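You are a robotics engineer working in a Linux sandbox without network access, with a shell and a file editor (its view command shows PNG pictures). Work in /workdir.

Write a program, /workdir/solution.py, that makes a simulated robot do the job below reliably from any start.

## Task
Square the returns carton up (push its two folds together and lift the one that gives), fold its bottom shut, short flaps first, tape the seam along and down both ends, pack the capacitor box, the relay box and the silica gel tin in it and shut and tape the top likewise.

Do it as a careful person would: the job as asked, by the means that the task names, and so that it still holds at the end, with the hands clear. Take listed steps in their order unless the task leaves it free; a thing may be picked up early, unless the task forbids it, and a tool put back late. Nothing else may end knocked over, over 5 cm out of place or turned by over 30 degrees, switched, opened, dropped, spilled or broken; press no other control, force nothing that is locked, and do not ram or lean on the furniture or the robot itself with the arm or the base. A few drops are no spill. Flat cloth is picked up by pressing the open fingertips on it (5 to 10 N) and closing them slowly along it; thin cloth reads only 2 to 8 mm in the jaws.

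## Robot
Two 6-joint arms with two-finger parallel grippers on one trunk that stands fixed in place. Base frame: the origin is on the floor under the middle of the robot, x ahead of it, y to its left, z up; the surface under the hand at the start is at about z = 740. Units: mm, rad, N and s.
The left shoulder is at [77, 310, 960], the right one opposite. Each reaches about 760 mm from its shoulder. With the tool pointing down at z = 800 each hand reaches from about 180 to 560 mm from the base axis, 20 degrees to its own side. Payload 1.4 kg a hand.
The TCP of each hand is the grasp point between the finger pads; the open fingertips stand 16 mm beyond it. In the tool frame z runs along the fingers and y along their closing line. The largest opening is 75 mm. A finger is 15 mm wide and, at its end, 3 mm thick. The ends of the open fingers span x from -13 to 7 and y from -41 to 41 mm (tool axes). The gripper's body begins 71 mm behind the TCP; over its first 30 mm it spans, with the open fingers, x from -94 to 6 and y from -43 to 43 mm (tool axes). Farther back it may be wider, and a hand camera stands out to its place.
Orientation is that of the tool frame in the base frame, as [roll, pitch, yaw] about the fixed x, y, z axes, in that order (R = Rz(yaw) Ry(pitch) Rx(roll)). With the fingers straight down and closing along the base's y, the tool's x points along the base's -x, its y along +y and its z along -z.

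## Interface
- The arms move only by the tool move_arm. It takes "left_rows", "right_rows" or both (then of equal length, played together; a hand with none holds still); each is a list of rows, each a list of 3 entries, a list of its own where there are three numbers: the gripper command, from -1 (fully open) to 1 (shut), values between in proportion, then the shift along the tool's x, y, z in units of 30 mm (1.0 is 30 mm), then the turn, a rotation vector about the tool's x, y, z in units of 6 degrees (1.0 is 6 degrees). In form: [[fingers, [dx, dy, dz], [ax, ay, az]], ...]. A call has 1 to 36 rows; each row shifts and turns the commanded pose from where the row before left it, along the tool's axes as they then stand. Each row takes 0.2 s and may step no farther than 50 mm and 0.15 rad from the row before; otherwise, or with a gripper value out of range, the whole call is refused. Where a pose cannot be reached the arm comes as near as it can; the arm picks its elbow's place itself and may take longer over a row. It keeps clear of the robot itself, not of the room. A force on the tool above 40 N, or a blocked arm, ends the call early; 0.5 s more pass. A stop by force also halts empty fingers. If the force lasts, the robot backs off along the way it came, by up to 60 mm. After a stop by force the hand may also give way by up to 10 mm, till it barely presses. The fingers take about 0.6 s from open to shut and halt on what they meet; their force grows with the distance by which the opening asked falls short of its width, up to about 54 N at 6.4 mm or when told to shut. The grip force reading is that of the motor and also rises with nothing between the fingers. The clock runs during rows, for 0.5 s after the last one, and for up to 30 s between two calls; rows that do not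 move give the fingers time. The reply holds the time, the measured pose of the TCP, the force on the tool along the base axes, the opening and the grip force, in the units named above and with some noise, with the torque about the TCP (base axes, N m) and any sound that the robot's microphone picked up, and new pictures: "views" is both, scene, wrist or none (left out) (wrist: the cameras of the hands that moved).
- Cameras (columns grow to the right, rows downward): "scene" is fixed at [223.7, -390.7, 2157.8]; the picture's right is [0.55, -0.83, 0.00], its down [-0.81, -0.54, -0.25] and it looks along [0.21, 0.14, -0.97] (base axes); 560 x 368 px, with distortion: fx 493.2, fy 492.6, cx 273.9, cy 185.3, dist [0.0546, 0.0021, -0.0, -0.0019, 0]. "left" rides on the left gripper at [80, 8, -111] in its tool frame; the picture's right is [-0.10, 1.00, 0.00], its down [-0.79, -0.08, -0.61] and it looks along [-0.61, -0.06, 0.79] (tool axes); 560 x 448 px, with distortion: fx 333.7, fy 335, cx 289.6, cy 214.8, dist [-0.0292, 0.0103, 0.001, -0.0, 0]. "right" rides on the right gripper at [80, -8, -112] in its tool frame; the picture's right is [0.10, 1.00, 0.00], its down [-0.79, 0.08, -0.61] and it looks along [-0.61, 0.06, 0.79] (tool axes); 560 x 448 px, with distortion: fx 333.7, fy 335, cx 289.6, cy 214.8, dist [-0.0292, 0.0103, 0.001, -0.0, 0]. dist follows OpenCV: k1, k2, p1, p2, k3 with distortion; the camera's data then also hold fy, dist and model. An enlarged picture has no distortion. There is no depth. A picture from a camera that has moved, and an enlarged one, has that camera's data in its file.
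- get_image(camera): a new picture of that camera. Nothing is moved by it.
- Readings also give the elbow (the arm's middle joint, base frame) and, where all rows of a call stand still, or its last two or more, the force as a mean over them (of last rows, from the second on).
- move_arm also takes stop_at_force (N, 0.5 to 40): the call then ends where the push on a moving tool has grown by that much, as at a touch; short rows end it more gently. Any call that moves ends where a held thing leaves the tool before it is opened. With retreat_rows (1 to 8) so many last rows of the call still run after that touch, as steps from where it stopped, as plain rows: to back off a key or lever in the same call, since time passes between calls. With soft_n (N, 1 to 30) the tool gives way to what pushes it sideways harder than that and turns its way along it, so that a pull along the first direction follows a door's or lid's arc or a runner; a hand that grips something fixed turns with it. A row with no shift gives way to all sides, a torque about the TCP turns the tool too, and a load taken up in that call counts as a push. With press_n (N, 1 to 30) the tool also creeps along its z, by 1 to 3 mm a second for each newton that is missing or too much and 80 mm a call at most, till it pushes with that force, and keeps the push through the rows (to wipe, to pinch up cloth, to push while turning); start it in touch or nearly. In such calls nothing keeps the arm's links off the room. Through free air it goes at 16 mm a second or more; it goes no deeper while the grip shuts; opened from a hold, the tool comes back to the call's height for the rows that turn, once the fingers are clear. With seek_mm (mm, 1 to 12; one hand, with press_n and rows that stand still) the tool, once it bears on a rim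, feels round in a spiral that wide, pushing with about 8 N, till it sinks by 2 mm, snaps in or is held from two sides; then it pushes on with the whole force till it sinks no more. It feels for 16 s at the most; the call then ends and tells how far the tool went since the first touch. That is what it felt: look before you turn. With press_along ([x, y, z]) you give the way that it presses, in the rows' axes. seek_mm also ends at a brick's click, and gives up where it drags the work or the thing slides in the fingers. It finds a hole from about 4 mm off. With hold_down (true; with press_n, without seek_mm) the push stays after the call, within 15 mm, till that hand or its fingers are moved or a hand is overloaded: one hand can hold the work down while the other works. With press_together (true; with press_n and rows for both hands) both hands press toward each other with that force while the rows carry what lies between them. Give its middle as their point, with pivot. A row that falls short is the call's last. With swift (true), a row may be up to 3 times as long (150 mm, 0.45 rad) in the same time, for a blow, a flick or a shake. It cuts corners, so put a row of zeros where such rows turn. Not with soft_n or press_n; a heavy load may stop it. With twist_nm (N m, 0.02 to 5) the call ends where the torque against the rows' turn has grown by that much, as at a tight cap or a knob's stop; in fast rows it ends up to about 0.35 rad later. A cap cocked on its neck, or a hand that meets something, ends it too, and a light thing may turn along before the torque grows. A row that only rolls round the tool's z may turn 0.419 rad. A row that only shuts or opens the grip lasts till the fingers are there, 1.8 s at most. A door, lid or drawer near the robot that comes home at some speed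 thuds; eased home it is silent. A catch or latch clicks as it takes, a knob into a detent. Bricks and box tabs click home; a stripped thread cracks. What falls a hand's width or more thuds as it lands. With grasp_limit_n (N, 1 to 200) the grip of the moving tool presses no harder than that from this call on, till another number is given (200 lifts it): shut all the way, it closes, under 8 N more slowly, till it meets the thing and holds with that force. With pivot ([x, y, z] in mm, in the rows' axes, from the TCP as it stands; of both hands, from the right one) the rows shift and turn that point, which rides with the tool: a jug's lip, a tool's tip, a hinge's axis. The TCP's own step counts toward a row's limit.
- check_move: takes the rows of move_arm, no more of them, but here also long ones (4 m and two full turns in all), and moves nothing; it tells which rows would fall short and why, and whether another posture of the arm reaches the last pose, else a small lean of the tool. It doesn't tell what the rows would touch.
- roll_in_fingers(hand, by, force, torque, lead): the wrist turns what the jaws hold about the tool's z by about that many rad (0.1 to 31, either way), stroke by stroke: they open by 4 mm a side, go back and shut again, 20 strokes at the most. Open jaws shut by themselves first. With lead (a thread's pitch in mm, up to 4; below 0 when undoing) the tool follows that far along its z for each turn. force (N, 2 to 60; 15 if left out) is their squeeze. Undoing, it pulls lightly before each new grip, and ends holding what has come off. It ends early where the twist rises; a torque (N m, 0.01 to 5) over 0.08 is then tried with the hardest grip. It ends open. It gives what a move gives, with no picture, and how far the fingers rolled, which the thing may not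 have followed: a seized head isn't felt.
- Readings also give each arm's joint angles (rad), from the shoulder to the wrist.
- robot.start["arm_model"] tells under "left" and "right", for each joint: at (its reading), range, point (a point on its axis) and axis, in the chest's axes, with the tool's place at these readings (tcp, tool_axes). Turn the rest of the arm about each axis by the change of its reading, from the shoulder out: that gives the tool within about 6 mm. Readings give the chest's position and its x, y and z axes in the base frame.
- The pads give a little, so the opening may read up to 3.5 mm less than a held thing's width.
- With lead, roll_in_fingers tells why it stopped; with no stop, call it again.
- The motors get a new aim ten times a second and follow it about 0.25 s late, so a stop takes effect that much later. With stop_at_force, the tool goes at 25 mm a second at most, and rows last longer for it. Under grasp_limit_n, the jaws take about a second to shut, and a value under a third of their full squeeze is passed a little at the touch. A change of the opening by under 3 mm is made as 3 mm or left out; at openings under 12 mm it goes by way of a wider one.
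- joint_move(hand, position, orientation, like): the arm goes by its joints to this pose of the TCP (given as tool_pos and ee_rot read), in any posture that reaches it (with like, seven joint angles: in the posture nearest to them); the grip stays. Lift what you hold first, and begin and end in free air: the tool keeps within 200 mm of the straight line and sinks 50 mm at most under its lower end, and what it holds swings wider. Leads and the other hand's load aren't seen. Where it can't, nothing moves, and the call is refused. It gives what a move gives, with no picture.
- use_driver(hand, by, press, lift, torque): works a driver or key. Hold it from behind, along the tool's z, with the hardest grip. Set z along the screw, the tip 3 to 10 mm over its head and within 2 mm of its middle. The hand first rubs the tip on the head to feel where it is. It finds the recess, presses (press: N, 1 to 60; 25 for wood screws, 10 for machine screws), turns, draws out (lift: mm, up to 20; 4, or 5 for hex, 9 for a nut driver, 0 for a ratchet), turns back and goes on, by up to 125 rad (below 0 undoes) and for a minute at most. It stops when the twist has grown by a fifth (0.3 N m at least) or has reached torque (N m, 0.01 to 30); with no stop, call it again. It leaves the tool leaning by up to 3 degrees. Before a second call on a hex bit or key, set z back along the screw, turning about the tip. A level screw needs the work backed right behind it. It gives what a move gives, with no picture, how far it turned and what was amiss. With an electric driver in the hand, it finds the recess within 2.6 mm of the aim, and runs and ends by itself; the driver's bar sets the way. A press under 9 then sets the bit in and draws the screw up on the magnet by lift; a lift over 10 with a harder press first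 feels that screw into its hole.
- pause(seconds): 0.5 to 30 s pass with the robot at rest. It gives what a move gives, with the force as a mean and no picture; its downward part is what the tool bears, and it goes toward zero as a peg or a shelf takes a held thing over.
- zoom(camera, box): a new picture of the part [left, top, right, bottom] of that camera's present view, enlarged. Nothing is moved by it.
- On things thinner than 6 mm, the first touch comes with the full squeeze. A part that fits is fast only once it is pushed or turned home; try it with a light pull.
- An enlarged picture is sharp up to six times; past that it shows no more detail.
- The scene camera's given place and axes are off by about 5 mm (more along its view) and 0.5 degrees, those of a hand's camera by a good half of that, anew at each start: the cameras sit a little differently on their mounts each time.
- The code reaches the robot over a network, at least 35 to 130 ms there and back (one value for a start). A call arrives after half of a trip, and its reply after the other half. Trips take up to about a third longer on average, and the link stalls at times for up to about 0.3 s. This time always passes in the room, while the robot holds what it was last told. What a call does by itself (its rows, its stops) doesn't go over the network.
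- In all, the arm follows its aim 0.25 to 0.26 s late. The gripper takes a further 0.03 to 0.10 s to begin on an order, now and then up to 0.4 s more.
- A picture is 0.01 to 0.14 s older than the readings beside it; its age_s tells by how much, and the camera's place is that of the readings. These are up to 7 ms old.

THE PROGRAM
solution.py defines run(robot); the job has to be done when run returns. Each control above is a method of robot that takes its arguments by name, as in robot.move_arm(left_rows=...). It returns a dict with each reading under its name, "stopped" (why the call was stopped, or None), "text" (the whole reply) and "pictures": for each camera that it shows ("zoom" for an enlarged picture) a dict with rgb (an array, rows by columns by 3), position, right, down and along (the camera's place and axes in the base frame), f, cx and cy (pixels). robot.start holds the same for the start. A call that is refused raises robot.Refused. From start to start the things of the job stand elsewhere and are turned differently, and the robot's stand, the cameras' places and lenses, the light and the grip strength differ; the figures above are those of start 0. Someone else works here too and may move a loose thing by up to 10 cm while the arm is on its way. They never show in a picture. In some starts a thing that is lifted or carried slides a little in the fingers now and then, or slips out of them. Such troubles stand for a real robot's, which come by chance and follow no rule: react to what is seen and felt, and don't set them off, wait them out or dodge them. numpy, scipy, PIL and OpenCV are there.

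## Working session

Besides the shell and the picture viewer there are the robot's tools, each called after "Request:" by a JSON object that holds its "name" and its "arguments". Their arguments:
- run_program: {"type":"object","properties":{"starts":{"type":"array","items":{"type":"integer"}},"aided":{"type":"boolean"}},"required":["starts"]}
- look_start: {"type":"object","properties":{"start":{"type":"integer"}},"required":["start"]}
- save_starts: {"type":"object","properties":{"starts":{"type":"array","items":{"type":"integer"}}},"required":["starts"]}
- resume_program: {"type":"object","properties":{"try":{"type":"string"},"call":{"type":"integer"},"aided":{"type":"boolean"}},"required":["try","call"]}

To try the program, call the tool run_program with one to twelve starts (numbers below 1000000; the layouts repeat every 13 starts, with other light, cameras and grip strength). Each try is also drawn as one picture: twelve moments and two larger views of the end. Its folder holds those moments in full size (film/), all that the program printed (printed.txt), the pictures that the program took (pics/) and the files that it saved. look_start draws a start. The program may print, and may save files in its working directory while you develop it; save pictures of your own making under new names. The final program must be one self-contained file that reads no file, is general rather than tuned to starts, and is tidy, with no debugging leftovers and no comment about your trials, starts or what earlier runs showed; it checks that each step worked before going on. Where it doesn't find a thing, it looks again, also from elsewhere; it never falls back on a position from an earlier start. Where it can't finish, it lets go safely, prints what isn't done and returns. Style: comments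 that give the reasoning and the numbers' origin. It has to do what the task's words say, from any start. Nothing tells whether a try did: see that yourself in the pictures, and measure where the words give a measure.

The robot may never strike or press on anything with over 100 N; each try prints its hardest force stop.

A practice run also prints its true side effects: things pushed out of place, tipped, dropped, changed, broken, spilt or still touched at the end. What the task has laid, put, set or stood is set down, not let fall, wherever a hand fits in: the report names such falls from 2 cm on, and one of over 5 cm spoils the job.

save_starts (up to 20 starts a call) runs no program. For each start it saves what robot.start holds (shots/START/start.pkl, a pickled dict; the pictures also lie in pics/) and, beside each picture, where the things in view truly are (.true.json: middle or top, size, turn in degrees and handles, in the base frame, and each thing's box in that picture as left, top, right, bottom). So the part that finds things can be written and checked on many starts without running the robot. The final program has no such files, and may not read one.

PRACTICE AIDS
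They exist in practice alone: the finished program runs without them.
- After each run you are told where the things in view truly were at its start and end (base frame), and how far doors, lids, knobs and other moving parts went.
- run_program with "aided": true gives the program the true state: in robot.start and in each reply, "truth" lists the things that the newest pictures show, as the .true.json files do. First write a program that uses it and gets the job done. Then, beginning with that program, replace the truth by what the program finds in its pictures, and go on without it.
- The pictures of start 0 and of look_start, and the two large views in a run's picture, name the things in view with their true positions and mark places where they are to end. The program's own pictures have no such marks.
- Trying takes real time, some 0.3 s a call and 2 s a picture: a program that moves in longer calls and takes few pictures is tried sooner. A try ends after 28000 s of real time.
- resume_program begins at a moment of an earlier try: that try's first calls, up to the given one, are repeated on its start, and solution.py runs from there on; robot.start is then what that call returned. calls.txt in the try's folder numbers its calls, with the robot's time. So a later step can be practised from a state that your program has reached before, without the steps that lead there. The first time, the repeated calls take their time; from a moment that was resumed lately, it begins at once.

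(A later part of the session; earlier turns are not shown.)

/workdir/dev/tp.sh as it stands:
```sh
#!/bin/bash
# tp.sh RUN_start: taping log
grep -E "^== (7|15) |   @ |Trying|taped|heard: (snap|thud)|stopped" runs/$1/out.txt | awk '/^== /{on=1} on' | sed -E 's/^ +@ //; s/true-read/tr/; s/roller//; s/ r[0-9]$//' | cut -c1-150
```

```bash
cd /workdir; dev/tp.sh 099_start106; grep -c . runs/099_start106/out.txt; cat dev/gt.py
```

```text
== 7 tape the bottom call=155 t=384 real=0 cpu=1
[172,-68,-8] sh [6,1,-5] F [1,1,1] t [0,0,0] e [0,0,0] rip 0 [167 7 -57] tr[-4 15 5] sw-10 tilt-5 skew2 C[-5 8] y-0
[146,-68,-8] sh [-1,0,1] F [2,1,0] t [6,1,-5] e [0,-5,0] rip 0 [147 1 -62] tr[-4 14 6] sw-10 tilt-5 skew2 C[-4 10] y-1
[136,-68,-8] sh [1,-4,-4] F [5,0,1] t [6,1,-5] e [0,-5,0] rip 0 [137 6 -58] tr[-2 15 6] sw-10 tilt-6 skew1 C[-4 10] y-1
[136,-68,-8] sh [1,-3,-3] F [3,-1,0] t [6,-3,-7] e [-1,-5,0] rip 0 [138 4 -59] tr[0 14 6] sw-10 tilt-6 skew2 C[-4 10] y-1
[136,-56,-8] sh [1,-3,-2] F [4,0,-1] t [6,-6,-9] e [-2,-5,0] rip 1 [139 3 -49] tr[2 13 5] sw-9 tilt-6 skew3 C[-4 10] y-1
[136,-44,-8] sh [0,-1,-1] F [3,0,-2] t [6,-8,-9] e [-3,-5,0] rip 2 [137 2 -37] tr[0 14 6] sw-10 tilt-6 skew0 C[-4 10] y-1
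[136,-32,-8] sh [0,0,-1] F [5,0,0] t [6,-8,-10] e [-3,-5,0] rip 2 [137 2 -25] tr[1 15 6] sw-10 tilt-6 skew0 C[-4 10] y-1
[136,-20,-8] sh [0,0,-1] F [4,0,-1] t [6,-8,-10] e [-3,-5,0] rip 3 [137 1 -12] tr[0 14 6] sw-10 tilt-6 skew1 C[-4 10] y-1
[136,-8,-8] sh [2,-1,-3] F [2,-1,2] t [6,-8,-11] e [-3,-5,0] rip 3 [137 0 1] tr[2 13 6] sw-9 tilt-6 skew2 C[-4 10] y-1
[112,23,0] sh [15,10,0] F [2,2,2] t [6,-9,-5] e [-4,-5,0] rip 4 [92 -11 28] tr[-5 12 5] sw-4 tilt-4 skew5 C[-4 10] y-1
[112,12,2] sh [1,10,2] F [2,1,6] t [6,-9,-5] e [-4,-5,0] rip 4 [105 -9 15] tr[-6 14 5] sw0 tilt-4 skew3 C[-4 10] y-1
[112,12,2] sh [-1,1,1] F [1,-1,5] t [6,-1,-5] e [-4,-5,-1] rip 4 [108 2 15] tr[-5 16 5] sw1 tilt-5 skew1 C[-4 10] y-1
[90,12,8] sh [4,-6,-1] F [1,0,5] t [6,0,-5] e [-4,-5,-2] rip 5 [82 6 15] tr[-3 15 4] sw6 tilt-5 skew4 C[-4 10] y-1
[68,12,8] sh [1,-1,-1] F [2,2,7] t [8,-5,-5] e [-4,-5,-1] rip 6 [62 1 15] tr[-4 15 4] sw6 tilt-5 skew4 C[-4 10] y-1
[46,12,8] sh [1,0,-1] F [3,1,6] t [8,-5,-5] e [-4,-5,-1] rip 7 [40 0 15] tr[-4 15 3] sw6 tilt-5 skew3 C[-4 10] y-1
[25,12,8] sh [1,0,0] F [1,1,7] t [9,-5,-5] e [-4,-5,0] rip 8 [18 0 15] tr[-5 15 3] sw6 tilt-5 skew3 C[-4 10] y-1
[25,12,8] sh [-7,1,0] F [0,1,7] t [10,-5,-5] e [-4,-5,0] rip 8 [24 2 15] tr[-7 18 4] sw7 tilt-5 skew2 C[-4 10] y-1
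[0,12,12] sh [4,-2,-2] F [1,1,6] t [6,-5,-5] e [-4,-5,0] rip 9 [-10 3 15] tr[-5 16 2] sw10 tilt-5 skew2 C[-3 9] y-1
[-25,12,21] sh [4,-3,-2] F [1,0,5] t [8,-7,-5] e [-4,-5,1] rip 10 [-33 3 15] tr[-3 16 0] sw19 tilt-5 skew4 C[-4 10] y-1
[-50,12,30] sh [1,-2,-1] F [0,-1,5] t [10,-9,-5] e [-4,-5,2] rip 11 [-55 2 16] tr[-3 17 0] sw28 tilt-5 skew4 C[-4 10] y-1
[-72,12,38] sh [2,-1,0] F [-1,0,6] t [11,-11,-5] e [-4,-5,3] rip 12 [-76 3 16] tr[-1 18 1] sw36 tilt-5 skew5 C[-4 10] y-1
[-94,12,46] sh [-1,1,1] F [1,0,6] t [12,-12,-5] e [-4,-5,3] rip 13 [-93 2 16] tr[0 21 2] sw45 tilt-4 skew6 C[-4 10] y-1
[-112,12,52] sh [-4,3,1] F [1,-1,8] t [12,-10,-5] e [-4,-5,2] rip 14 [-108 0 14] tr[1 21 0] sw52 tilt-3 skew5 C[-4 10] y-1
[-122,12,52] sh [-5,3,0] F [2,-1,7] t [10,-8,-5] e [-4,-5,2] rip 14 [-117 2 14] tr[1 22 0] sw52 tilt-3 skew6 C[-4 10] y-1
[-132,12,52] sh [18,0,23] F [0,-1,0] t [7,-6,-5] e [-4,-5,2] rip 14 [-152 3 -12] tr[-2 21 -2] sw47 tilt-3 skew5 C[-4 10] y-1
[-142,-8,52] sh [5,2,9] F [-1,0,1] t [6,-6,-5] e [8,-5,2] rip 14 [-140 3 -18] tr[-4 24 -2] sw51 tilt-2 skew7 C[-4 10] y-1
[-136,-9,52] sh [7,-1,5] F [-6,0,0] t [6,-6,-5] e [8,-5,2] rip 15 [-139 7 -15] tr[-7 24 -3] sw49 tilt-4 skew5 C[-3 9] y-1
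[-136,-9,52] sh [2,0,0] F [-3,0,0] t [6,-7,-3] e [3,-5,2] rip 15 [-141 7 -11] tr[-8 25 -4] sw50 tilt-4 skew6 C[-3 9] y-1
[-136,-22,52] sh [1,0,-1] F [-5,1,2] t [6,-6,-3] e [1,-5,2] rip 16 [-139 7 -21] tr[-6 25 -2] sw51 tilt-4 skew5 C[-3 9] y-1
[-136,-34,52] sh [1,1,-1] F [-5,0,2] t [6,-6,-3] e [1,-5,2] rip 16 [-139 7 -34] tr[-6 26 -2] sw51 tilt-4 skew5 C[-3 9] y-1
[-136,-46,52] sh [0,1,1] F [-5,-1,2] t [6,-6,-4] e [0,-5,2] rip 17 [-139 7 -47] tr[-6 25 -1] sw51 tilt-3 skew6 C[-3 9] y-1
[-136,-58,52] sh [0,1,0] F [-5,0,1] t [6,-5,-3] e [0,-5,2] rip 17 [-139 8 -59] tr[-6 26 -2] sw51 tilt-3 skew7 C[-3 9] y-1
[-136,-67,52] sh [0,0,0] F [-6,-1,1] t [6,-4,-3] e [0,-5,2] rip 17 [-139 7 -67] tr[-5 25 -2] sw51 tilt-3 skew6 C[-3 9] y-1
   | the left forearm leant on something, up to 4 N heard: snap
[-205,55,22] sh [-7,6,3] F [0,-2,-2] t [6,-5,-5] e [-1,-5,2] rip 17 [-201 -7 50] tr[-5 17 -4] sw23 tilt-3 skew4 C[-3 9] y-1
[190,45,12] sh [0,5,2] F [-1,0,-1] t [6,-5,-5] e [-1,-5,2] rip 17 [184 -1 48] tr[-8 14 3] sw9 tilt-4 skew4 C[-3 8] y-1
      taped True [45, 55]
118
# true place of the gun's roller on the true carton
import numpy as np
from scipy.optimize import least_squares
from scipy.spatial.transform import Rotation as Ro
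HANDLE=np.array([-93.4,-17.6,0.])
def carton_true(c,w):
    th=np.radians(w['left wall'] if 'left wall' in w else w['right wall'] if 'right wall' in w else 180-w.get('back wall',90))
    a=np.radians(c['yaw']);u=np.array([np.cos(a),np.sin(a),0]);v=np.cross([0,0,1],u);c0=np.array(c['centre'])
    return [c0+85*np.cos(th)*u+s*87*np.sin(th)*v for s in(1,-1)]
def gun_true(g,G0):
    c=np.array(g['centre']);h=np.array(g['handles'][0])-c
    def res(w):
        G=Ro.from_rotvec(w).as_matrix()@G0;x=G[:,0];a=np.radians(g['yaw'])
        return np.r_[G@HANDLE-h,(np.degrees(np.arccos(G[2,2]))-g['tilt'])*1.5,100*(x[0]*np.sin(a)-x[1]*np.cos(a)),w*8]
    s=least_squares(res,np.zeros(3));return c,Ro.from_rotvec(s.x).as_matrix()@G0,np.abs(s.fun[:5]).max()
def line(g,c,w,p,R,mid,yaw,axes,at):
    m=min(carton_true(c,w),key=lambda q:np.linalg.norm((q-mid)[:2]));y=(c['yaw']+90-yaw+90)%180-90+yaw
    u=np.array([np.sin(np.radians(y)),-np.cos(np.radians(y)),0]);F=np.c_[u,np.cross([0,0,1],u),[0,0,1]]
    cg,G,r=gun_true(g,R@axes.T);top=np.r_[m[:2],c['centre'][2]+53];ro=cg+G@[139,-49,0];L=F.T@G
    rd=p+R@axes.T@(np.array([139,-49,0])-at)
    return f"roller{np.round((ro-top)@F).astype(int)} true-read{np.round((ro-rd)@F).astype(int)} sw{np.degrees(np.arctan2(L[0,0],-L[2,0])):.0f} tilt{np.degrees(np.arcsin(L[2,2])):.0f} skew{np.degrees(np.arcsin(L[0,2])):.0f} C{np.round((m-mid)@F)[:2].astype(int)} y{y-yaw:.0f} r{r:.0f}"
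```

```bash
cd /workdir; ls runs/099_start106 | head -40; cat src/e_eyes.py
```

```text
calls.txt
ck_7.idx
ck_7.pkl
ck_8.idx
ck_8.pkl
film
film.png
log.pkl
out.txt
pics
printed.txt
solution.py
v024_fit.jpg
v024_fit.pkl
v025_fit.jpg
v025_fit.pkl
v026_fit.jpg
v026_fit.pkl
v027_fit.jpg
v027_fit.pkl
v028_fit.jpg
v028_fit.pkl
v029_fit.jpg
v029_fit.pkl
v030_fit.jpg
v030_fit.pkl
v031_tip.jpg
v031_tip.pkl
v032_fit.jpg
v032_fit.pkl
v033_tip.jpg
v033_tip.pkl
v034_tip.jpg
v034_tip.pkl


class Eyes:
    """Takes pictures and finds the things in them."""

    def __init__(self, arms):
        self.arms = arms
        self.scene = View(arms.robot.start["pictures"]["scene"])
        self.cast = vec(0, 0, 0)
        self.shift = vec(0, 0, 0)  # from where the scene camera sees things to where the hands find them

    def view(self, points=None):
        """The scene camera's picture: all of it, or enlarged round some points."""
        robot = self.arms.robot
        if points is None:
            picture = robot.get_image(camera="scene")["pictures"]["scene"]
        else:
            p = self.scene.pixels(points.reshape(-1, 3) - self.shift)
            low = np.clip(p.min(0), 0, self.scene.size - 50)
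            high = np.clip(p.max(0), low + 50, self.scene.size)
            picture = robot.zoom(camera="scene", box=[int(n) for n in (*low, *high)])["pictures"]["zoom"]
        view = View(picture, self.cast)
        view.position += self.shift
        return self.without_arms(view, 8)

    def without_arms(self, view, margin):
        for hand in HANDS:
            centres, radii = self.arms.balls(hand, inverse(hand, *self.arms.pose(hand))[0])
            view.hidden |= view.drawn([], (centres, radii + margin)) > 0
        return view

    def around(self, centre, radius):
        return self.view(corners(centre, vec(radius, radius, 10), np.eye(3)))

    def about(self, carton, margin, others=()):
        """The carton with a margin round it. Left out are its contents, other things such as
        the gun's roll, and what is too dark to show a colour."""
        view = self.view(carton.outline() + corners(0, vec(margin, margin, 0), np.eye(3))[:, None, None])
        view.hidden |= view.drawn([corners(*b) for b in others]) > view.drawn(carton.outline())
        view.hidden |= (view.tones()[..., 2] < -1.6) & ~board_mask(view)
        if carton.under == SHUT:
            view.hidden |= view.drawn([corners(carton.middle - 15 * Z, vec(105, 70, 18), carton.frame)]) > 0
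        return view

    def from_hand(self, hand):
        view = View(self.arms.robot.get_image(camera=hand)["pictures"][hand])
        view.hidden[320:] = True  # the gripper's rail
        return self.without_arms(view, 3)

    def peer(self, hand, target, normal, boxes, distance=150):
        """A hand's picture of a place on a surface, taken as squarely as the arm allows.
        The place comes to lie in the clear part of the picture, just beyond the fingertips."""
        arms, aim = self.arms, vec(-0.3 * distance, 0, distance)
        R = np.array([down(heading, lean, side) for heading in range(-120, 121, 15)
                      for lean in range(-15, 76, 15) for side in (0, -20, 20)])
        p = target - R @ aim
        facing = -(R @ unit(aim - vec(80, 0, -111))) @ normal
        room = arms.room(hand, p, R, boxes, -1, arms.balls(OTHER[hand]))
        effort = np.abs(inverse(hand, p, R)[0] - arms.joints(hand)).max(-1)
        best = np.argmax(np.minimum(3 * room, 60) + 40 * facing - 3 * effort)
        arms.travel({hand: (p[best], R[best])}, boxes, {hand: -1})
        return self.from_hand(hand)

    def sight(self, balls, points):
        """For each point, by how much the scene camera's line of sight to it clears the balls."""
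        rays = points - self.scene.position
        rays /= np.linalg.norm(rays, axis=-1, keepdims=True)
        centres = balls[0] - self.scene.position
        aside = np.sqrt(np.maximum((centres ** 2).sum(-1)[..., None] - (centres @ rays.T) ** 2, 0))
        return (aside - balls[1][:, None]).min(-2)

    def make_way(self, points, boxes, hands=HANDS):
        """Parks those hands that hide any of the points, as near by as will do."""
        arms, goals, points = self.arms, {}, points.reshape(-1, 3)
        for hand in hands:
            if (self.sight(arms.balls(hand), points) < 25).any():
                parks = [(shoulder(hand) + turn(Z, bearing * DEG) @ vec(out, 0, up), down(bearing, lean))
                         for bearing in SIDE[hand] * vec(-15, 0, 20, 40, 60, 75)
                         for out, up, lean in ((260, 40, 0), (330, 90, 25))]
                p, R = stack(parks)
                q = inverse(hand, p, R)[0]
                hides = (self.sight(arms.balls(hand, q), points) < 25).mean(-1)
                cramped = arms.room(hand, p, R, boxes) < 10
                goal = parks[np.argmin(1000 * cramped + 30 * hides + np.abs(q - arms.joints(hand)).max(-1))]
                if np.linalg.norm(goal[0] - arms.command[hand][0]) > 1:
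                    goals[hand] = goal
        if goals:
            arms.travel(goals, boxes)

    def line_up(self, place, boxes):
        """The scene camera's given place is off, which shifts things on the table by up to 2 cm.
        Each hand shows it the fingertips over a clear place, and the difference is kept."""
        arms, errors = self.arms, []
        for hand in HANDS:
            ray = place + 60 * SIDE[hand] * Y - self.scene.position
            spot = self.scene.position + ray * (1 + 45 / ray[2])
            R = np.array([down(heading, lean, side) for heading in range(-90, 91, 30)
                          for lean in (-20, 0, 25, 45) for side in (-52, -38, 38, 52)])
            p = spot - R @ FINGERTIP
            centres, radii = arms.balls(hand, inverse(hand, p, R)[0], 1)
            body = slice(2 * len(FINGER_BALLS), None)
            seen = self.sight((centres[:, body], radii[body]), spot[None])[:, 0]
            best = np.argmax(np.minimum(4 * arms.room(hand, p, R, boxes, 1), seen))
            self.make_way(place + grid(np.arange(-120, 121, 40), np.arange(-160, 161, 40), 0), boxes, [OTHER[hand]])
            arms.travel({hand: (p[best], R[best])}, boxes, {hand: 1})
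            errors += fingertip_error(self.around(spot, 100), *arms.pose(hand))
        errors = [error for error in errors if np.linalg.norm(error) < 33]
        if errors:
            self.shift = self.shift + np.mean(errors, 0)
        return errors

    def carton(self, guesses, others, **steps):
        """The carton that fits best, from guesses at its state, with its misfit and the picture.
        Where it is not near the first guess, it is looked for all over the table."""
        steps = dict(x=6, y=6, yaw=3, **steps)
        view = self.about(guesses[0], 70, others)
        best = *fit_outline(view, board_mask(view), guesses[0], steps), view
        if best[1] > 0.18:
            view = self.view()
            x, y, _ = card_patch(view, guesses[0].middle[2] - TABLE_Z).mean(0)
            fits = [fit_outline(view, board_mask(view), guess.but(x=x, y=y).moved(yaw=yaw), steps)
                    for guess in guesses for yaw in (0, -40, 40)]
            guess = min(fits, key=lambda fit: fit[1])[0]
            view = self.about(guess, 50, others)
            best = min(best, (*fit_outline(view, board_mask(view), guess, steps), view), key=lambda fit: fit[1])
        return best

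    def flat(self):
        guess = guess_flat(self.view())
        view = self.about(guess, 30)
        flat, misfit = fit_outline(view, board_mask(view), guess, dict(x=5, y=5, yaw=2))
        return slot_side(view, flat), misfit

    def off_seam(self, carton, roller):
        """The carton, and how far to the side of its seam the gun's roller is, by the band of tape that
        runs round it. Both are found in the same picture, so the camera's own error drops out."""
        view = self.view(np.vstack([*carton.outline(), corners(roller, vec(60, 60, 0), np.eye(3))]))
        carton = fit_outline(view, board_mask(view), carton, dict(x=4, y=4, yaw=2))[0]
        middle = roller - carton.v * ((roller - carton.middle) @ carton.v)
        places = middle + grid(np.arange(-9.0, 4), np.arange(-65.0, 66), 0) @ carton.frame.T
        band = np.convolve(view.sample(colours(view)[1], places).mean(0) - 0.3, np.ones(48), "same")
        DEBUG(view, roller, middle + (band.argmax() - 65.5) * carton.v)
        return carton, band.argmax() - 65.5 if band.max() > 15 else (roller - middle) @ carton.v

    def tail(self, hand, carton, boxes):
        """How long a stretch of tape there is on the end wall next to this hand."""
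        end = -SIDE[hand] * carton.u
        middle = carton.at(0, 0, carton.top()) + 124 * end
        view = self.peer(hand, middle - 40 * Z, end, boxes)
        taped = tape_along(view, middle + grid(np.arange(-15.0, 120), np.arange(-60.0, 60), 0) @ [-Z, carton.v, end])
        DEBUG(view, middle)
        return max((len(list(rows)) for tape, rows in itertools.groupby(taped) if tape), default=0)

    def good(self, view, name, others):
        """A good on the table. The best match in the whole picture is checked in an enlarged one;
        if it fails there, the next best is tried. None if none holds."""
        hidden, size = view.hidden.copy(), Good.SIZES[name]
        view.hidden |= view.drawn([corners(*b) for b in others]) > 0
        guess, found = Good(name, vec(490, 70, TABLE_Z + 6 + size[2]), 0), (None, 0.3)
        for _ in range(3):
            rough = match_rim(view, guess, 330, 2.5, 88)[0]
            found = max(found, match_rim(self.around(rough.top, 85), rough, 20, 1.2), key=lambda match: match[1])
            if found[1] > 0.6:
                break
            view.hidden |= view.drawn([corners(*rough.boxes()[0])]) > 0
        view.hidden = hidden
        return found[0]
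```

```bash
cd /workdir; python3 dev/mont.py runs '099_start106/v03[1-4]*.jpg' 2 0.9; cat src/d_pictures.py
```

```text
4 pics


# ----------------------------------------------------------------------------- pictures
class View:
    """A picture, freed of distortion, with its camera."""

    def __init__(self, picture, cast=vec(0, 0, 0)):
        self.position = vec(*picture["position"])
        self.axes = np.c_[picture["right"], picture["down"], picture["along"]]
        self.K = vec([picture["f"], 0, picture["cx"]], [0, picture.get("fy", picture["f"]), picture["cy"]], [0, 0, 1])
        self.rgb = np.ascontiguousarray(picture["rgb"])
        if "dist" in picture:
            self.rgb = cv2.undistort(self.rgb, self.K, vec(*picture["dist"]))
        self.size, self.cast = vec(*self.rgb.shape[1::-1]), cast.astype(np.float32)
        self.hidden = np.zeros(self.rgb.shape[:2], bool)  # where the arms are in the way

    def pixels(self, points):
        p = (points - self.position) @ self.axes @ self.K.T
        return p[..., :2] / np.maximum(p[..., 2:], 1.0)

    def sees(self, points):
        p = self.pixels(points)
        column, row = np.moveaxis(np.clip(p, 0, self.size - 1).astype(int), -1, 0)
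        return ((p >= 0) & (p <= self.size - 1)).all(-1) & ~self.hidden[row, column]

    def on_level(self, pixels, z):
        """Where the rays through these pixels meet the level z."""
        rays = np.concatenate([pixels, np.ones_like(pixels[..., :1])], -1) @ np.linalg.inv(self.K).T @ self.axes.T
        return self.position + rays * (z - self.position[2]) / rays[..., 2:]

    def sample(self, image, points):
        p = self.pixels(points).astype(np.float32)
        return cv2.remap(image.astype(np.float32), p[..., 0], p[..., 1], cv2.INTER_LINEAR)

    def tones(self, blur=0.8):
        """log(red / green), log(blue / green), log(green). A colour cast only shifts these."""
        light = np.log(cv2.GaussianBlur(self.rgb.astype(np.float32), (0, 0), blur) + 4)
        return np.dstack([light[..., 0] - light[..., 1], light[..., 2] - light[..., 1], light[..., 1]]) - self.cast

    def drawn(self, solids, balls=((), ())):
        """Where convex solids (given by their corners) and balls lie in the picture."""
        mask = np.zeros(self.rgb.shape[:2], np.uint8)
        for points in solids:
            hull = cv2.convexHull(np.int32(np.clip(self.pixels(points), -9000, 9000) * 16))
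            cv2.fillConvexPoly(mask, hull, 1, shift=4)
        for centre, radius in zip(*balls):
            depth = (centre - self.position) @ self.axes[:, 2]
            if depth > 2 * radius:
                cv2.circle(mask, np.int32(self.pixels(centre)).tolist(), int(radius * self.K[0, 0] / depth), 1, -1)
        return mask


def grid(xs, ys, z=TABLE_Z):
    return np.stack(np.meshgrid(xs, ys, [z], indexing="ij"), -1)[:, :, 0]


def opened(mask, size):
    disc = cv2.getStructuringElement(cv2.MORPH_ELLIPSE, (size, size))
    return cv2.morphologyEx(mask.astype(np.uint8), cv2.MORPH_OPEN, disc) > 0


def blobs(mask, least):
    """The connected parts of a mask that have at least so many pixels, the largest first."""
    count, labels, stats, _ = cv2.connectedComponentsWithStats(mask.astype(np.uint8))
    areas = stats[:, cv2.CC_STAT_AREA]
    return [labels == i for i in np.argsort(-areas) if i and areas[i] >= least]


# The table as far as the arms work on it, in cells of 4 mm.
CELL = 4.0
MAP = grid(np.arange(140, 820, CELL), np.arange(-800, 500, CELL))
# The tones of the carton's board in a picture whose greys are neutral.
CARD_TONE = vec(0.17, -0.40, 0.0)


def colour_cast(view):
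    """What has to be taken from a camera's tones to make greys neutral. The carton is the only
    large tan thing on the table in front of the robot, so it serves as the reference."""
    places = grid(np.arange(200, 640, CELL), np.arange(-480, 150, CELL))
    tones = view.sample(view.tones(), places)[view.sees(places)]
    red, blue, light = tones.T
    card = (red - blue > 0.3) & (blue < -0.1) & (red > -0.15) & (red < 0.6) & (light > 4.4)
    if card.sum() < 500:
        raise Trouble("no carton in sight")
    for _ in range(3):
        card = (np.abs(tones - np.median(tones[card], 0)) < vec(0.1, 0.1, 0.4)).all(-1)
    return np.median(tones[card], 0) - CARD_TONE


def colours(view):
    """Masks of the tan board and of the orange tape."""
    red, blue, _ = np.moveaxis(view.tones(), -1, 0)
    scarlet = (red > 0.2) & (blue > -0.45 * red - 0.08)
    orange = (red > 0.15) & (blue < -0.68) & (red < -0.62 * blue)
    return (red > 0.01) & (blue < -0.2) & ~scarlet & ~orange, orange


def board_mask(view):
    """The carton's board, with any tape on it."""
    return np.logical_or(*colours(view))


def red_mask(view):
    """The gun's red in a hand's picture, where strong light bleaches it to a pale pink."""
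    red, blue, light = np.moveaxis(view.tones(), -1, 0)
    return (red > np.interp(light, (5.0, 5.4), (0.22, 0.05))) & (blue > -0.45 * red - 0.06)


def best_of(cost, steps, rounds=2):
    """The offsets, in the order of `steps`, that a simplex search finds to cost least."""
    best = np.zeros(len(steps))
    for scale in 0.3 ** np.arange(rounds):
        simplex = best + np.vstack([0 * best, scale * np.eye(len(steps))])
        best = minimize(lambda x: cost(x * steps), best, method="Nelder-Mead",
                        options=dict(initial_simplex=simplex, xatol=0.03, fatol=np.inf, maxfev=50 * len(steps))).x
    return best * steps


def fit_outline(view, mask, guess, steps):
    """Changes a thing's pose, by the named steps, until its outline covers a mask. Gives the
    thing and its misfit: the area where the two differ, as a share of its own."""
    votes = np.where(view.hidden, 0, np.where(mask, 1, -1)).astype(np.float32)

    def shape(by):
        return guess.moved(**dict(zip(steps, by)))

    def cost(by):
        return -cv2.sumElems(cv2.bitwise_and(votes, votes, mask=view.drawn(shape(by).outline())))[0]

    thing = shape(best_of(cost, vec(*steps.values())))
    inside = view.drawn(thing.outline()) > 0
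    near = cv2.dilate(inside.astype(np.uint8), np.ones((41, 41))) > 0
    wrong = (inside & (votes < 0)).sum() + (near & ~inside & (votes > 0)).sum()
    return thing, (wrong + 1) / ((inside & (votes > 0)).sum() + 1)


def card_patch(view, height):
    """The places, on a level so high above the table, of the largest patch of board."""
    patches = blobs(opened((view.sample(board_mask(view), MAP + height * Z) > 0.5) & (MAP[..., 0] < 760), 7), 800)
    if not patches:
        raise Trouble("the carton is not in sight")
    return MAP[patches[0]]


def guess_flat(view):
    (x, y), (width, length), angle = cv2.minAreaRect(card_patch(view, 10)[:, :2].astype(np.float32))
    return Carton(x, y, wrap(angle + 90 * (width > length), 180), pitch=0, skew=2)


def slot_side(view, flat):
    """The flat carton with its yaw the right way round. The slots between the upper flaps show
    as dark lines 35 mm from the middle, on the side of the short wall."""
    light = view.tones()[..., 2]

    def depth(carton):
        lines = carton.at(0, 0, 12) + grid(np.arange(-47, -23.0), np.r_[-125:-60:4, 60:125:4], 0) @ [carton.u, carton.v, Z]
        profile = np.median(view.sample(light, lines), 1)
        return np.median(profile) - profile.min()

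    return max(flat, flat.but(yaw=wrap(flat.yaw + 180)), key=depth)


def flap_angle(view, carton, side):
    """How far a flap is folded in, or 0 if by under 20 degrees. In its middle, its lit
    face ends in a strong edge against the shaded inside of the carton."""
    angles = np.arange(20, 91, 2)
    flaps = [carton.flap(side, angle) for angle in angles]
    edges = np.array([hinge + 85 * out + np.arange(-26, 27, 4)[:, None] * unit(half) for hinge, half, out, _ in flaps])
    face, beyond = (view.sample(view.tones(), edges + by * carton.flap(side, 0)[3]) for by in (-5, 5))
    red, blue, light = np.median(face, 1).T
    step = np.median(np.abs(face - beyond).max(-1), 1) * ((red - blue > 0.3) & (light > -0.6))
    print("      folded", side, step.max().round(1), angles[step.argmax()])
    return int(angles[step > 0.7 * step.max()].mean()) if step.max() > 0.33 else 0


def tape_along(view, places):
    """For each row of places, 120 mm across a seam, whether the 48 mm tape lies there. In light
    and in shade it is redder than the board, by 0.75 and more in log(red / blue)."""
    red, blue, _ = np.moveaxis(view.sample(view.tones(), places), -1, 0)
    board = np.median((red - blue)[:, np.r_[:25, -25:0]])
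    print("      tape", round(board, 2), np.sort(red - blue, 1)[::10, -36].round(1))
    return (red - blue > board + 0.42).sum(1) > 35


def seam_places(carton):
    """A row of places across the middle of the carton's upper face for each millimetre along it."""
    height = 106 + 83 * (carton.under == OPEN or carton.pitch < 90)
    return carton.at(0, 0, height) + grid(np.arange(-108.0, 108), np.arange(-60.0, 60), 0) @ carton.frame.T


def seam_taped(view, carton):
    """Whether tape covers all the seam. Glare can bleach a part of it to the colour of the board,
    but where tape is missing the seam shows as a line that is darker by some 0.5."""
    places = seam_places(carton)
    taped, light = tape_along(view, places), view.sample(view.tones()[..., 2], places)
    no_line = light[:, 42:78].min(1) > np.median(light, 1) - 0.17
    return taped.mean() > 0.3 and (taped | no_line).mean() > 0.95


def pitch_of(view, carton):
    """Which way up the carton is once its bottom is taped; its outline is much the same each way.
    It shows the tape, a wall that is evenly lit, or its shaded inside."""
    if tape_along(view, seam_places(carton.but(pitch=-90))).mean() > 0.3:
        return -90
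    face = carton.at(0, -30 * (carton.pitch == 0), 183) + grid(np.arange(-100.0, 101, 4), np.arange(-64.0, 65, 4), 0) @ carton.frame.T
    low, high = np.percentile(view.sample(view.tones()[..., 2], face), (8, 92))
    print("      face", round(low, 2), round(high, 2))
    return 0 if low > -0.35 and high - low < 0.25 else 90


def fingertip_error(view, p, R):
    """From where shut fingertips are seen to where the hand's pose puts them: one vector, or none."""
    read = p + R @ FINGERTIP
    places = read + grid(np.arange(-55.0, 55), np.arange(-55.0, 55), 0)
    red, blue, light = np.moveaxis(view.sample(view.tones(2), places), -1, 0)
    # The fingers are a dark grey, tinted a little by the carton. An opening of 7 mm drops its slots.
    dark = blobs(opened((np.hypot(red, blue) < 0.3) & (light < -0.4), 7), 100)
    if not dark:
        return []
    # They form a wedge, and its point lies farthest along the line from the middle of its base.
    way = unit(read - view.on_level(view.pixels(p + R @ vec(-40, 0, -62)), read[2]))
    along = places[dark[0]] @ way
    end = places[dark[0]][along > along.max() - 4].mean(0) + way
    DEBUG(view, end, read)
    return [read - end]


def match_gun(view):
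    """The gun that best fits the red in a picture, either way up, and its misfit."""
    places = grid(np.arange(100, 1000, CELL), np.arange(-950, 200, CELL), TABLE_Z + 48)
    red = red_mask(view)
    votes = np.float32(np.where(view.sample(red, places) > 0.5, 1, -0.6) * view.sees(places))
    fits = []
    for side in (1, -1):
        matches = []
        for yaw in range(-180, 180, 10):
            shape = np.zeros((81, 81), np.float32)
            for part in Gun(0, 0, yaw, side).outline():
                cv2.fillConvexPoly(shape, cv2.convexHull(np.int32(part[:, 1::-1] / CELL + 40.5)), 1)
            _, score, _, (j, i) = cv2.minMaxLoc(cv2.filter2D(votes, -1, shape, borderType=cv2.BORDER_CONSTANT))
            matches.append((score, *places[i, j, :2], yaw))
        fits.append(fit_outline(view, red, Gun(*max(matches)[1:], side), dict(x=5, y=5, yaw=4)))
    return min(fits, key=lambda fit: fit[1])


def match_rim(view, guess, reach, cell, spin=10, near=False):
    """Looks for a good within `reach` and `spin` of a guess: an edge all round its top face, with the
    right colour just inside. From near by, the foot of each side that is in sight counts too, and its
    distance and tilt are fitted. Gives the best match and its score, from 0 to 1."""
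    span = np.arange(-reach - 110, reach + 110, cell)
    places = guess.top + grid(span, span, 0)
    scale = view.K[0, 0] / np.linalg.norm(guess.top - view.position)
    tones = view.sample(view.tones(max(0.6, 0.7 * cell * scale)), places)
    seen = view.sees(places)
    red, blue, light = np.moveaxis(tones, -1, 0)
    grey = np.clip(1.8 - np.hypot(red, blue) / 0.16, 0, 1)
    # The white box is brighter than what is round it, unless that too is bleached (5.55 is full scale).
    usual = min(np.median(light[seen]) if seen.any() else 0, 5.1 - view.cast[2])
    colour = {"relay box": np.clip((blue - red - 0.12) / 0.2, 0, 1), "silica gel tin": grey,
              "capacitor box": grey * np.clip((light - usual) / 0.3, 0, 1)}
    colour = (colour[guess.name] * seen).astype(np.float32)
    slopes = np.stack(np.gradient(tones, axis=(0, 1)), -1) * seen[..., None, None]
    tensor = np.einsum("ijca,ijcb->ijab", slopes, slopes)[..., [0, 0, 1], [0, 1, 1]]
    # Strong slopes count no more than clear ones.
    tensor = (tensor / (tensor[..., :1] + tensor[..., 2:] + 0.03 ** 2)).astype(np.float32)

    def at(image, points):
        rays = points - view.position
        cells = np.float32((view.position + rays * (guess.top[2] - view.position[2]) / rays[..., 2:] - places[0, 0]) / cell)
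        return cv2.remap(image, cells[..., 1], cells[..., 0], cv2.INTER_LINEAR)

    def edges(points, normals):
        nx, ny, _ = normals.T
        return np.einsum("ijk,kj->ij", at(tensor, points), [nx * nx, 2 * nx * ny, ny * ny]) ** 2

    toward = unit(view.position - guess.top)
    across = unit(np.cross(Z, toward))

    def scores(tops, yaw, nearer, pitch, roll):
        points, normals = guess.moved(yaw=yaw).rim()
        R = turn(across, pitch * DEG) @ turn(np.cross(across, Z), roll * DEG)
        points = tops[:, None] + nearer * toward + points @ R.T
        sides = edges(points, normals).reshape(-1, 4, 8).mean(-1)
        score = (0.7 * sides.mean(1) + 0.3 * sides.min(1)) * (0.25 + 0.75 * at(colour, points - 3 * normals).mean(1))
        facing = normals @ toward > 0.3
        if near and facing.any():
            score *= 0.7 + 0.3 * edges(points[:, facing] - guess.size[2] * R @ Z, normals[facing]).mean(1)
        return score - (nearer / 150) ** 2 - (pitch ** 2 + roll ** 2) / 70 ** 2

    # Only the places with most of the right colour round them are tried.
    likely = cv2.blur(colour, (int(60 / cell),) * 2) + 1e-3 * seen - 2 * (np.abs(places - guess.top).max(-1) > reach)
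    tops = places.reshape(-1, 3)[np.argsort(-likely, None)[:min(8000, int(2 * reach / cell) ** 2)]]
    found = []
    for nearer, pitch in itertools.product((-14, 0, 14), (-7, 0, 7)) if near else [(0, 0)]:
        yaws = [0] if guess.round else range(-spin, spin + 1, 4)
        rough = np.array([scores(tops, yaw, nearer, pitch, 0) for yaw in yaws])
        i, j = np.unravel_index(rough.argmax(), rough.shape)
        start = vec(*tops[j, :2], yaws[i], nearer, pitch, 0)

        def cost(by):
            x, y, *others = start + by
            return -scores(vec([x, y, guess.top[2]]), *others)[0]

        by = best_of(cost, vec(cell, cell, 2, 5 * near, 3 * near, 3 * near))
        x, y, yaw, nearer = (start + by)[:4]
        found.append((Good(guess.name, vec(x, y, guess.top[2]) + nearer * toward, guess.yaw + yaw), -cost(by)))
    return max(found, key=lambda match: match[1])


class Table:
    """Where the table's mat is bare, and what stands up behind the work."""

    def __init__(self, view, carton):
        self.bare = np.ones(MAP.shape[:2], bool)  # until it is seen not to be
        self.edge = 0
        self.update(view, carton)
        # The near edge: the first row of the map that is mostly mat.
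        counts = (self.bare & view.sees(MAP)).sum(1)
        self.edge = np.argmax(counts > 0.6 * np.percentile(counts, 80))
        self.near = min(MAP[self.edge, 0, 0], 370)
        # What reaches in from behind (the leaflet on its stand) may be as tall as that, 280 mm.
        self.tall = []
        for part in blobs(self.update(view, carton) & (MAP[..., 0] > 560) & (np.abs(MAP[..., 1] + 285) < 415), 300):
            if part[-3:].any():
                middle, size, angle = cv2.minAreaRect(MAP[part][:, :2].astype(np.float32))
                self.tall.append(box((*middle, TABLE_Z + 140), (*size, 280), turn(Z, angle * DEG)))

    def update(self, view, carton):
        """Takes in what a picture shows beside the carton. Gives the places that are taken."""
        red, blue, light = np.moveaxis(view.sample(view.tones(1.5), MAP), -1, 0)
        behind = view.sample(view.drawn([carton.outline().reshape(-1, 3)]) | view.hidden, MAP) > 0
        seen = view.sees(MAP) & ~(cv2.dilate(behind.astype(np.uint8), np.ones((7, 7))) > 0)
        # The mat is green, though glare may bleach it nearly white.
        green = (red + blue < np.interp(light, (-0.3, -0.1), (-0.15, -0.06))) & (red < 0.04) & (blue < -0.03)
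        self.bare[seen] = green[seen]
        taken = ~self.bare
        taken[:self.edge] = False
        taken = np.any([np.zeros_like(taken), *blobs(opened(taken, 6), 80)], 0)
        outside, inside = (cv2.distanceTransform(m.astype(np.uint8), cv2.DIST_L2, 5) for m in (~taken, taken))
        self.gaps = CELL * (outside - inside)
        return taken

    def gap(self, points):
        """The distance from these places to the nearest that was not bare (below 0 inside those)."""
        cells = np.round((points[..., :2] - MAP[0, 0, :2]) / CELL).astype(int)
        i, j = np.moveaxis(np.clip(cells, 0, np.array(self.gaps.shape) - 1), -1, 0)
        return self.gaps[i, j]
```

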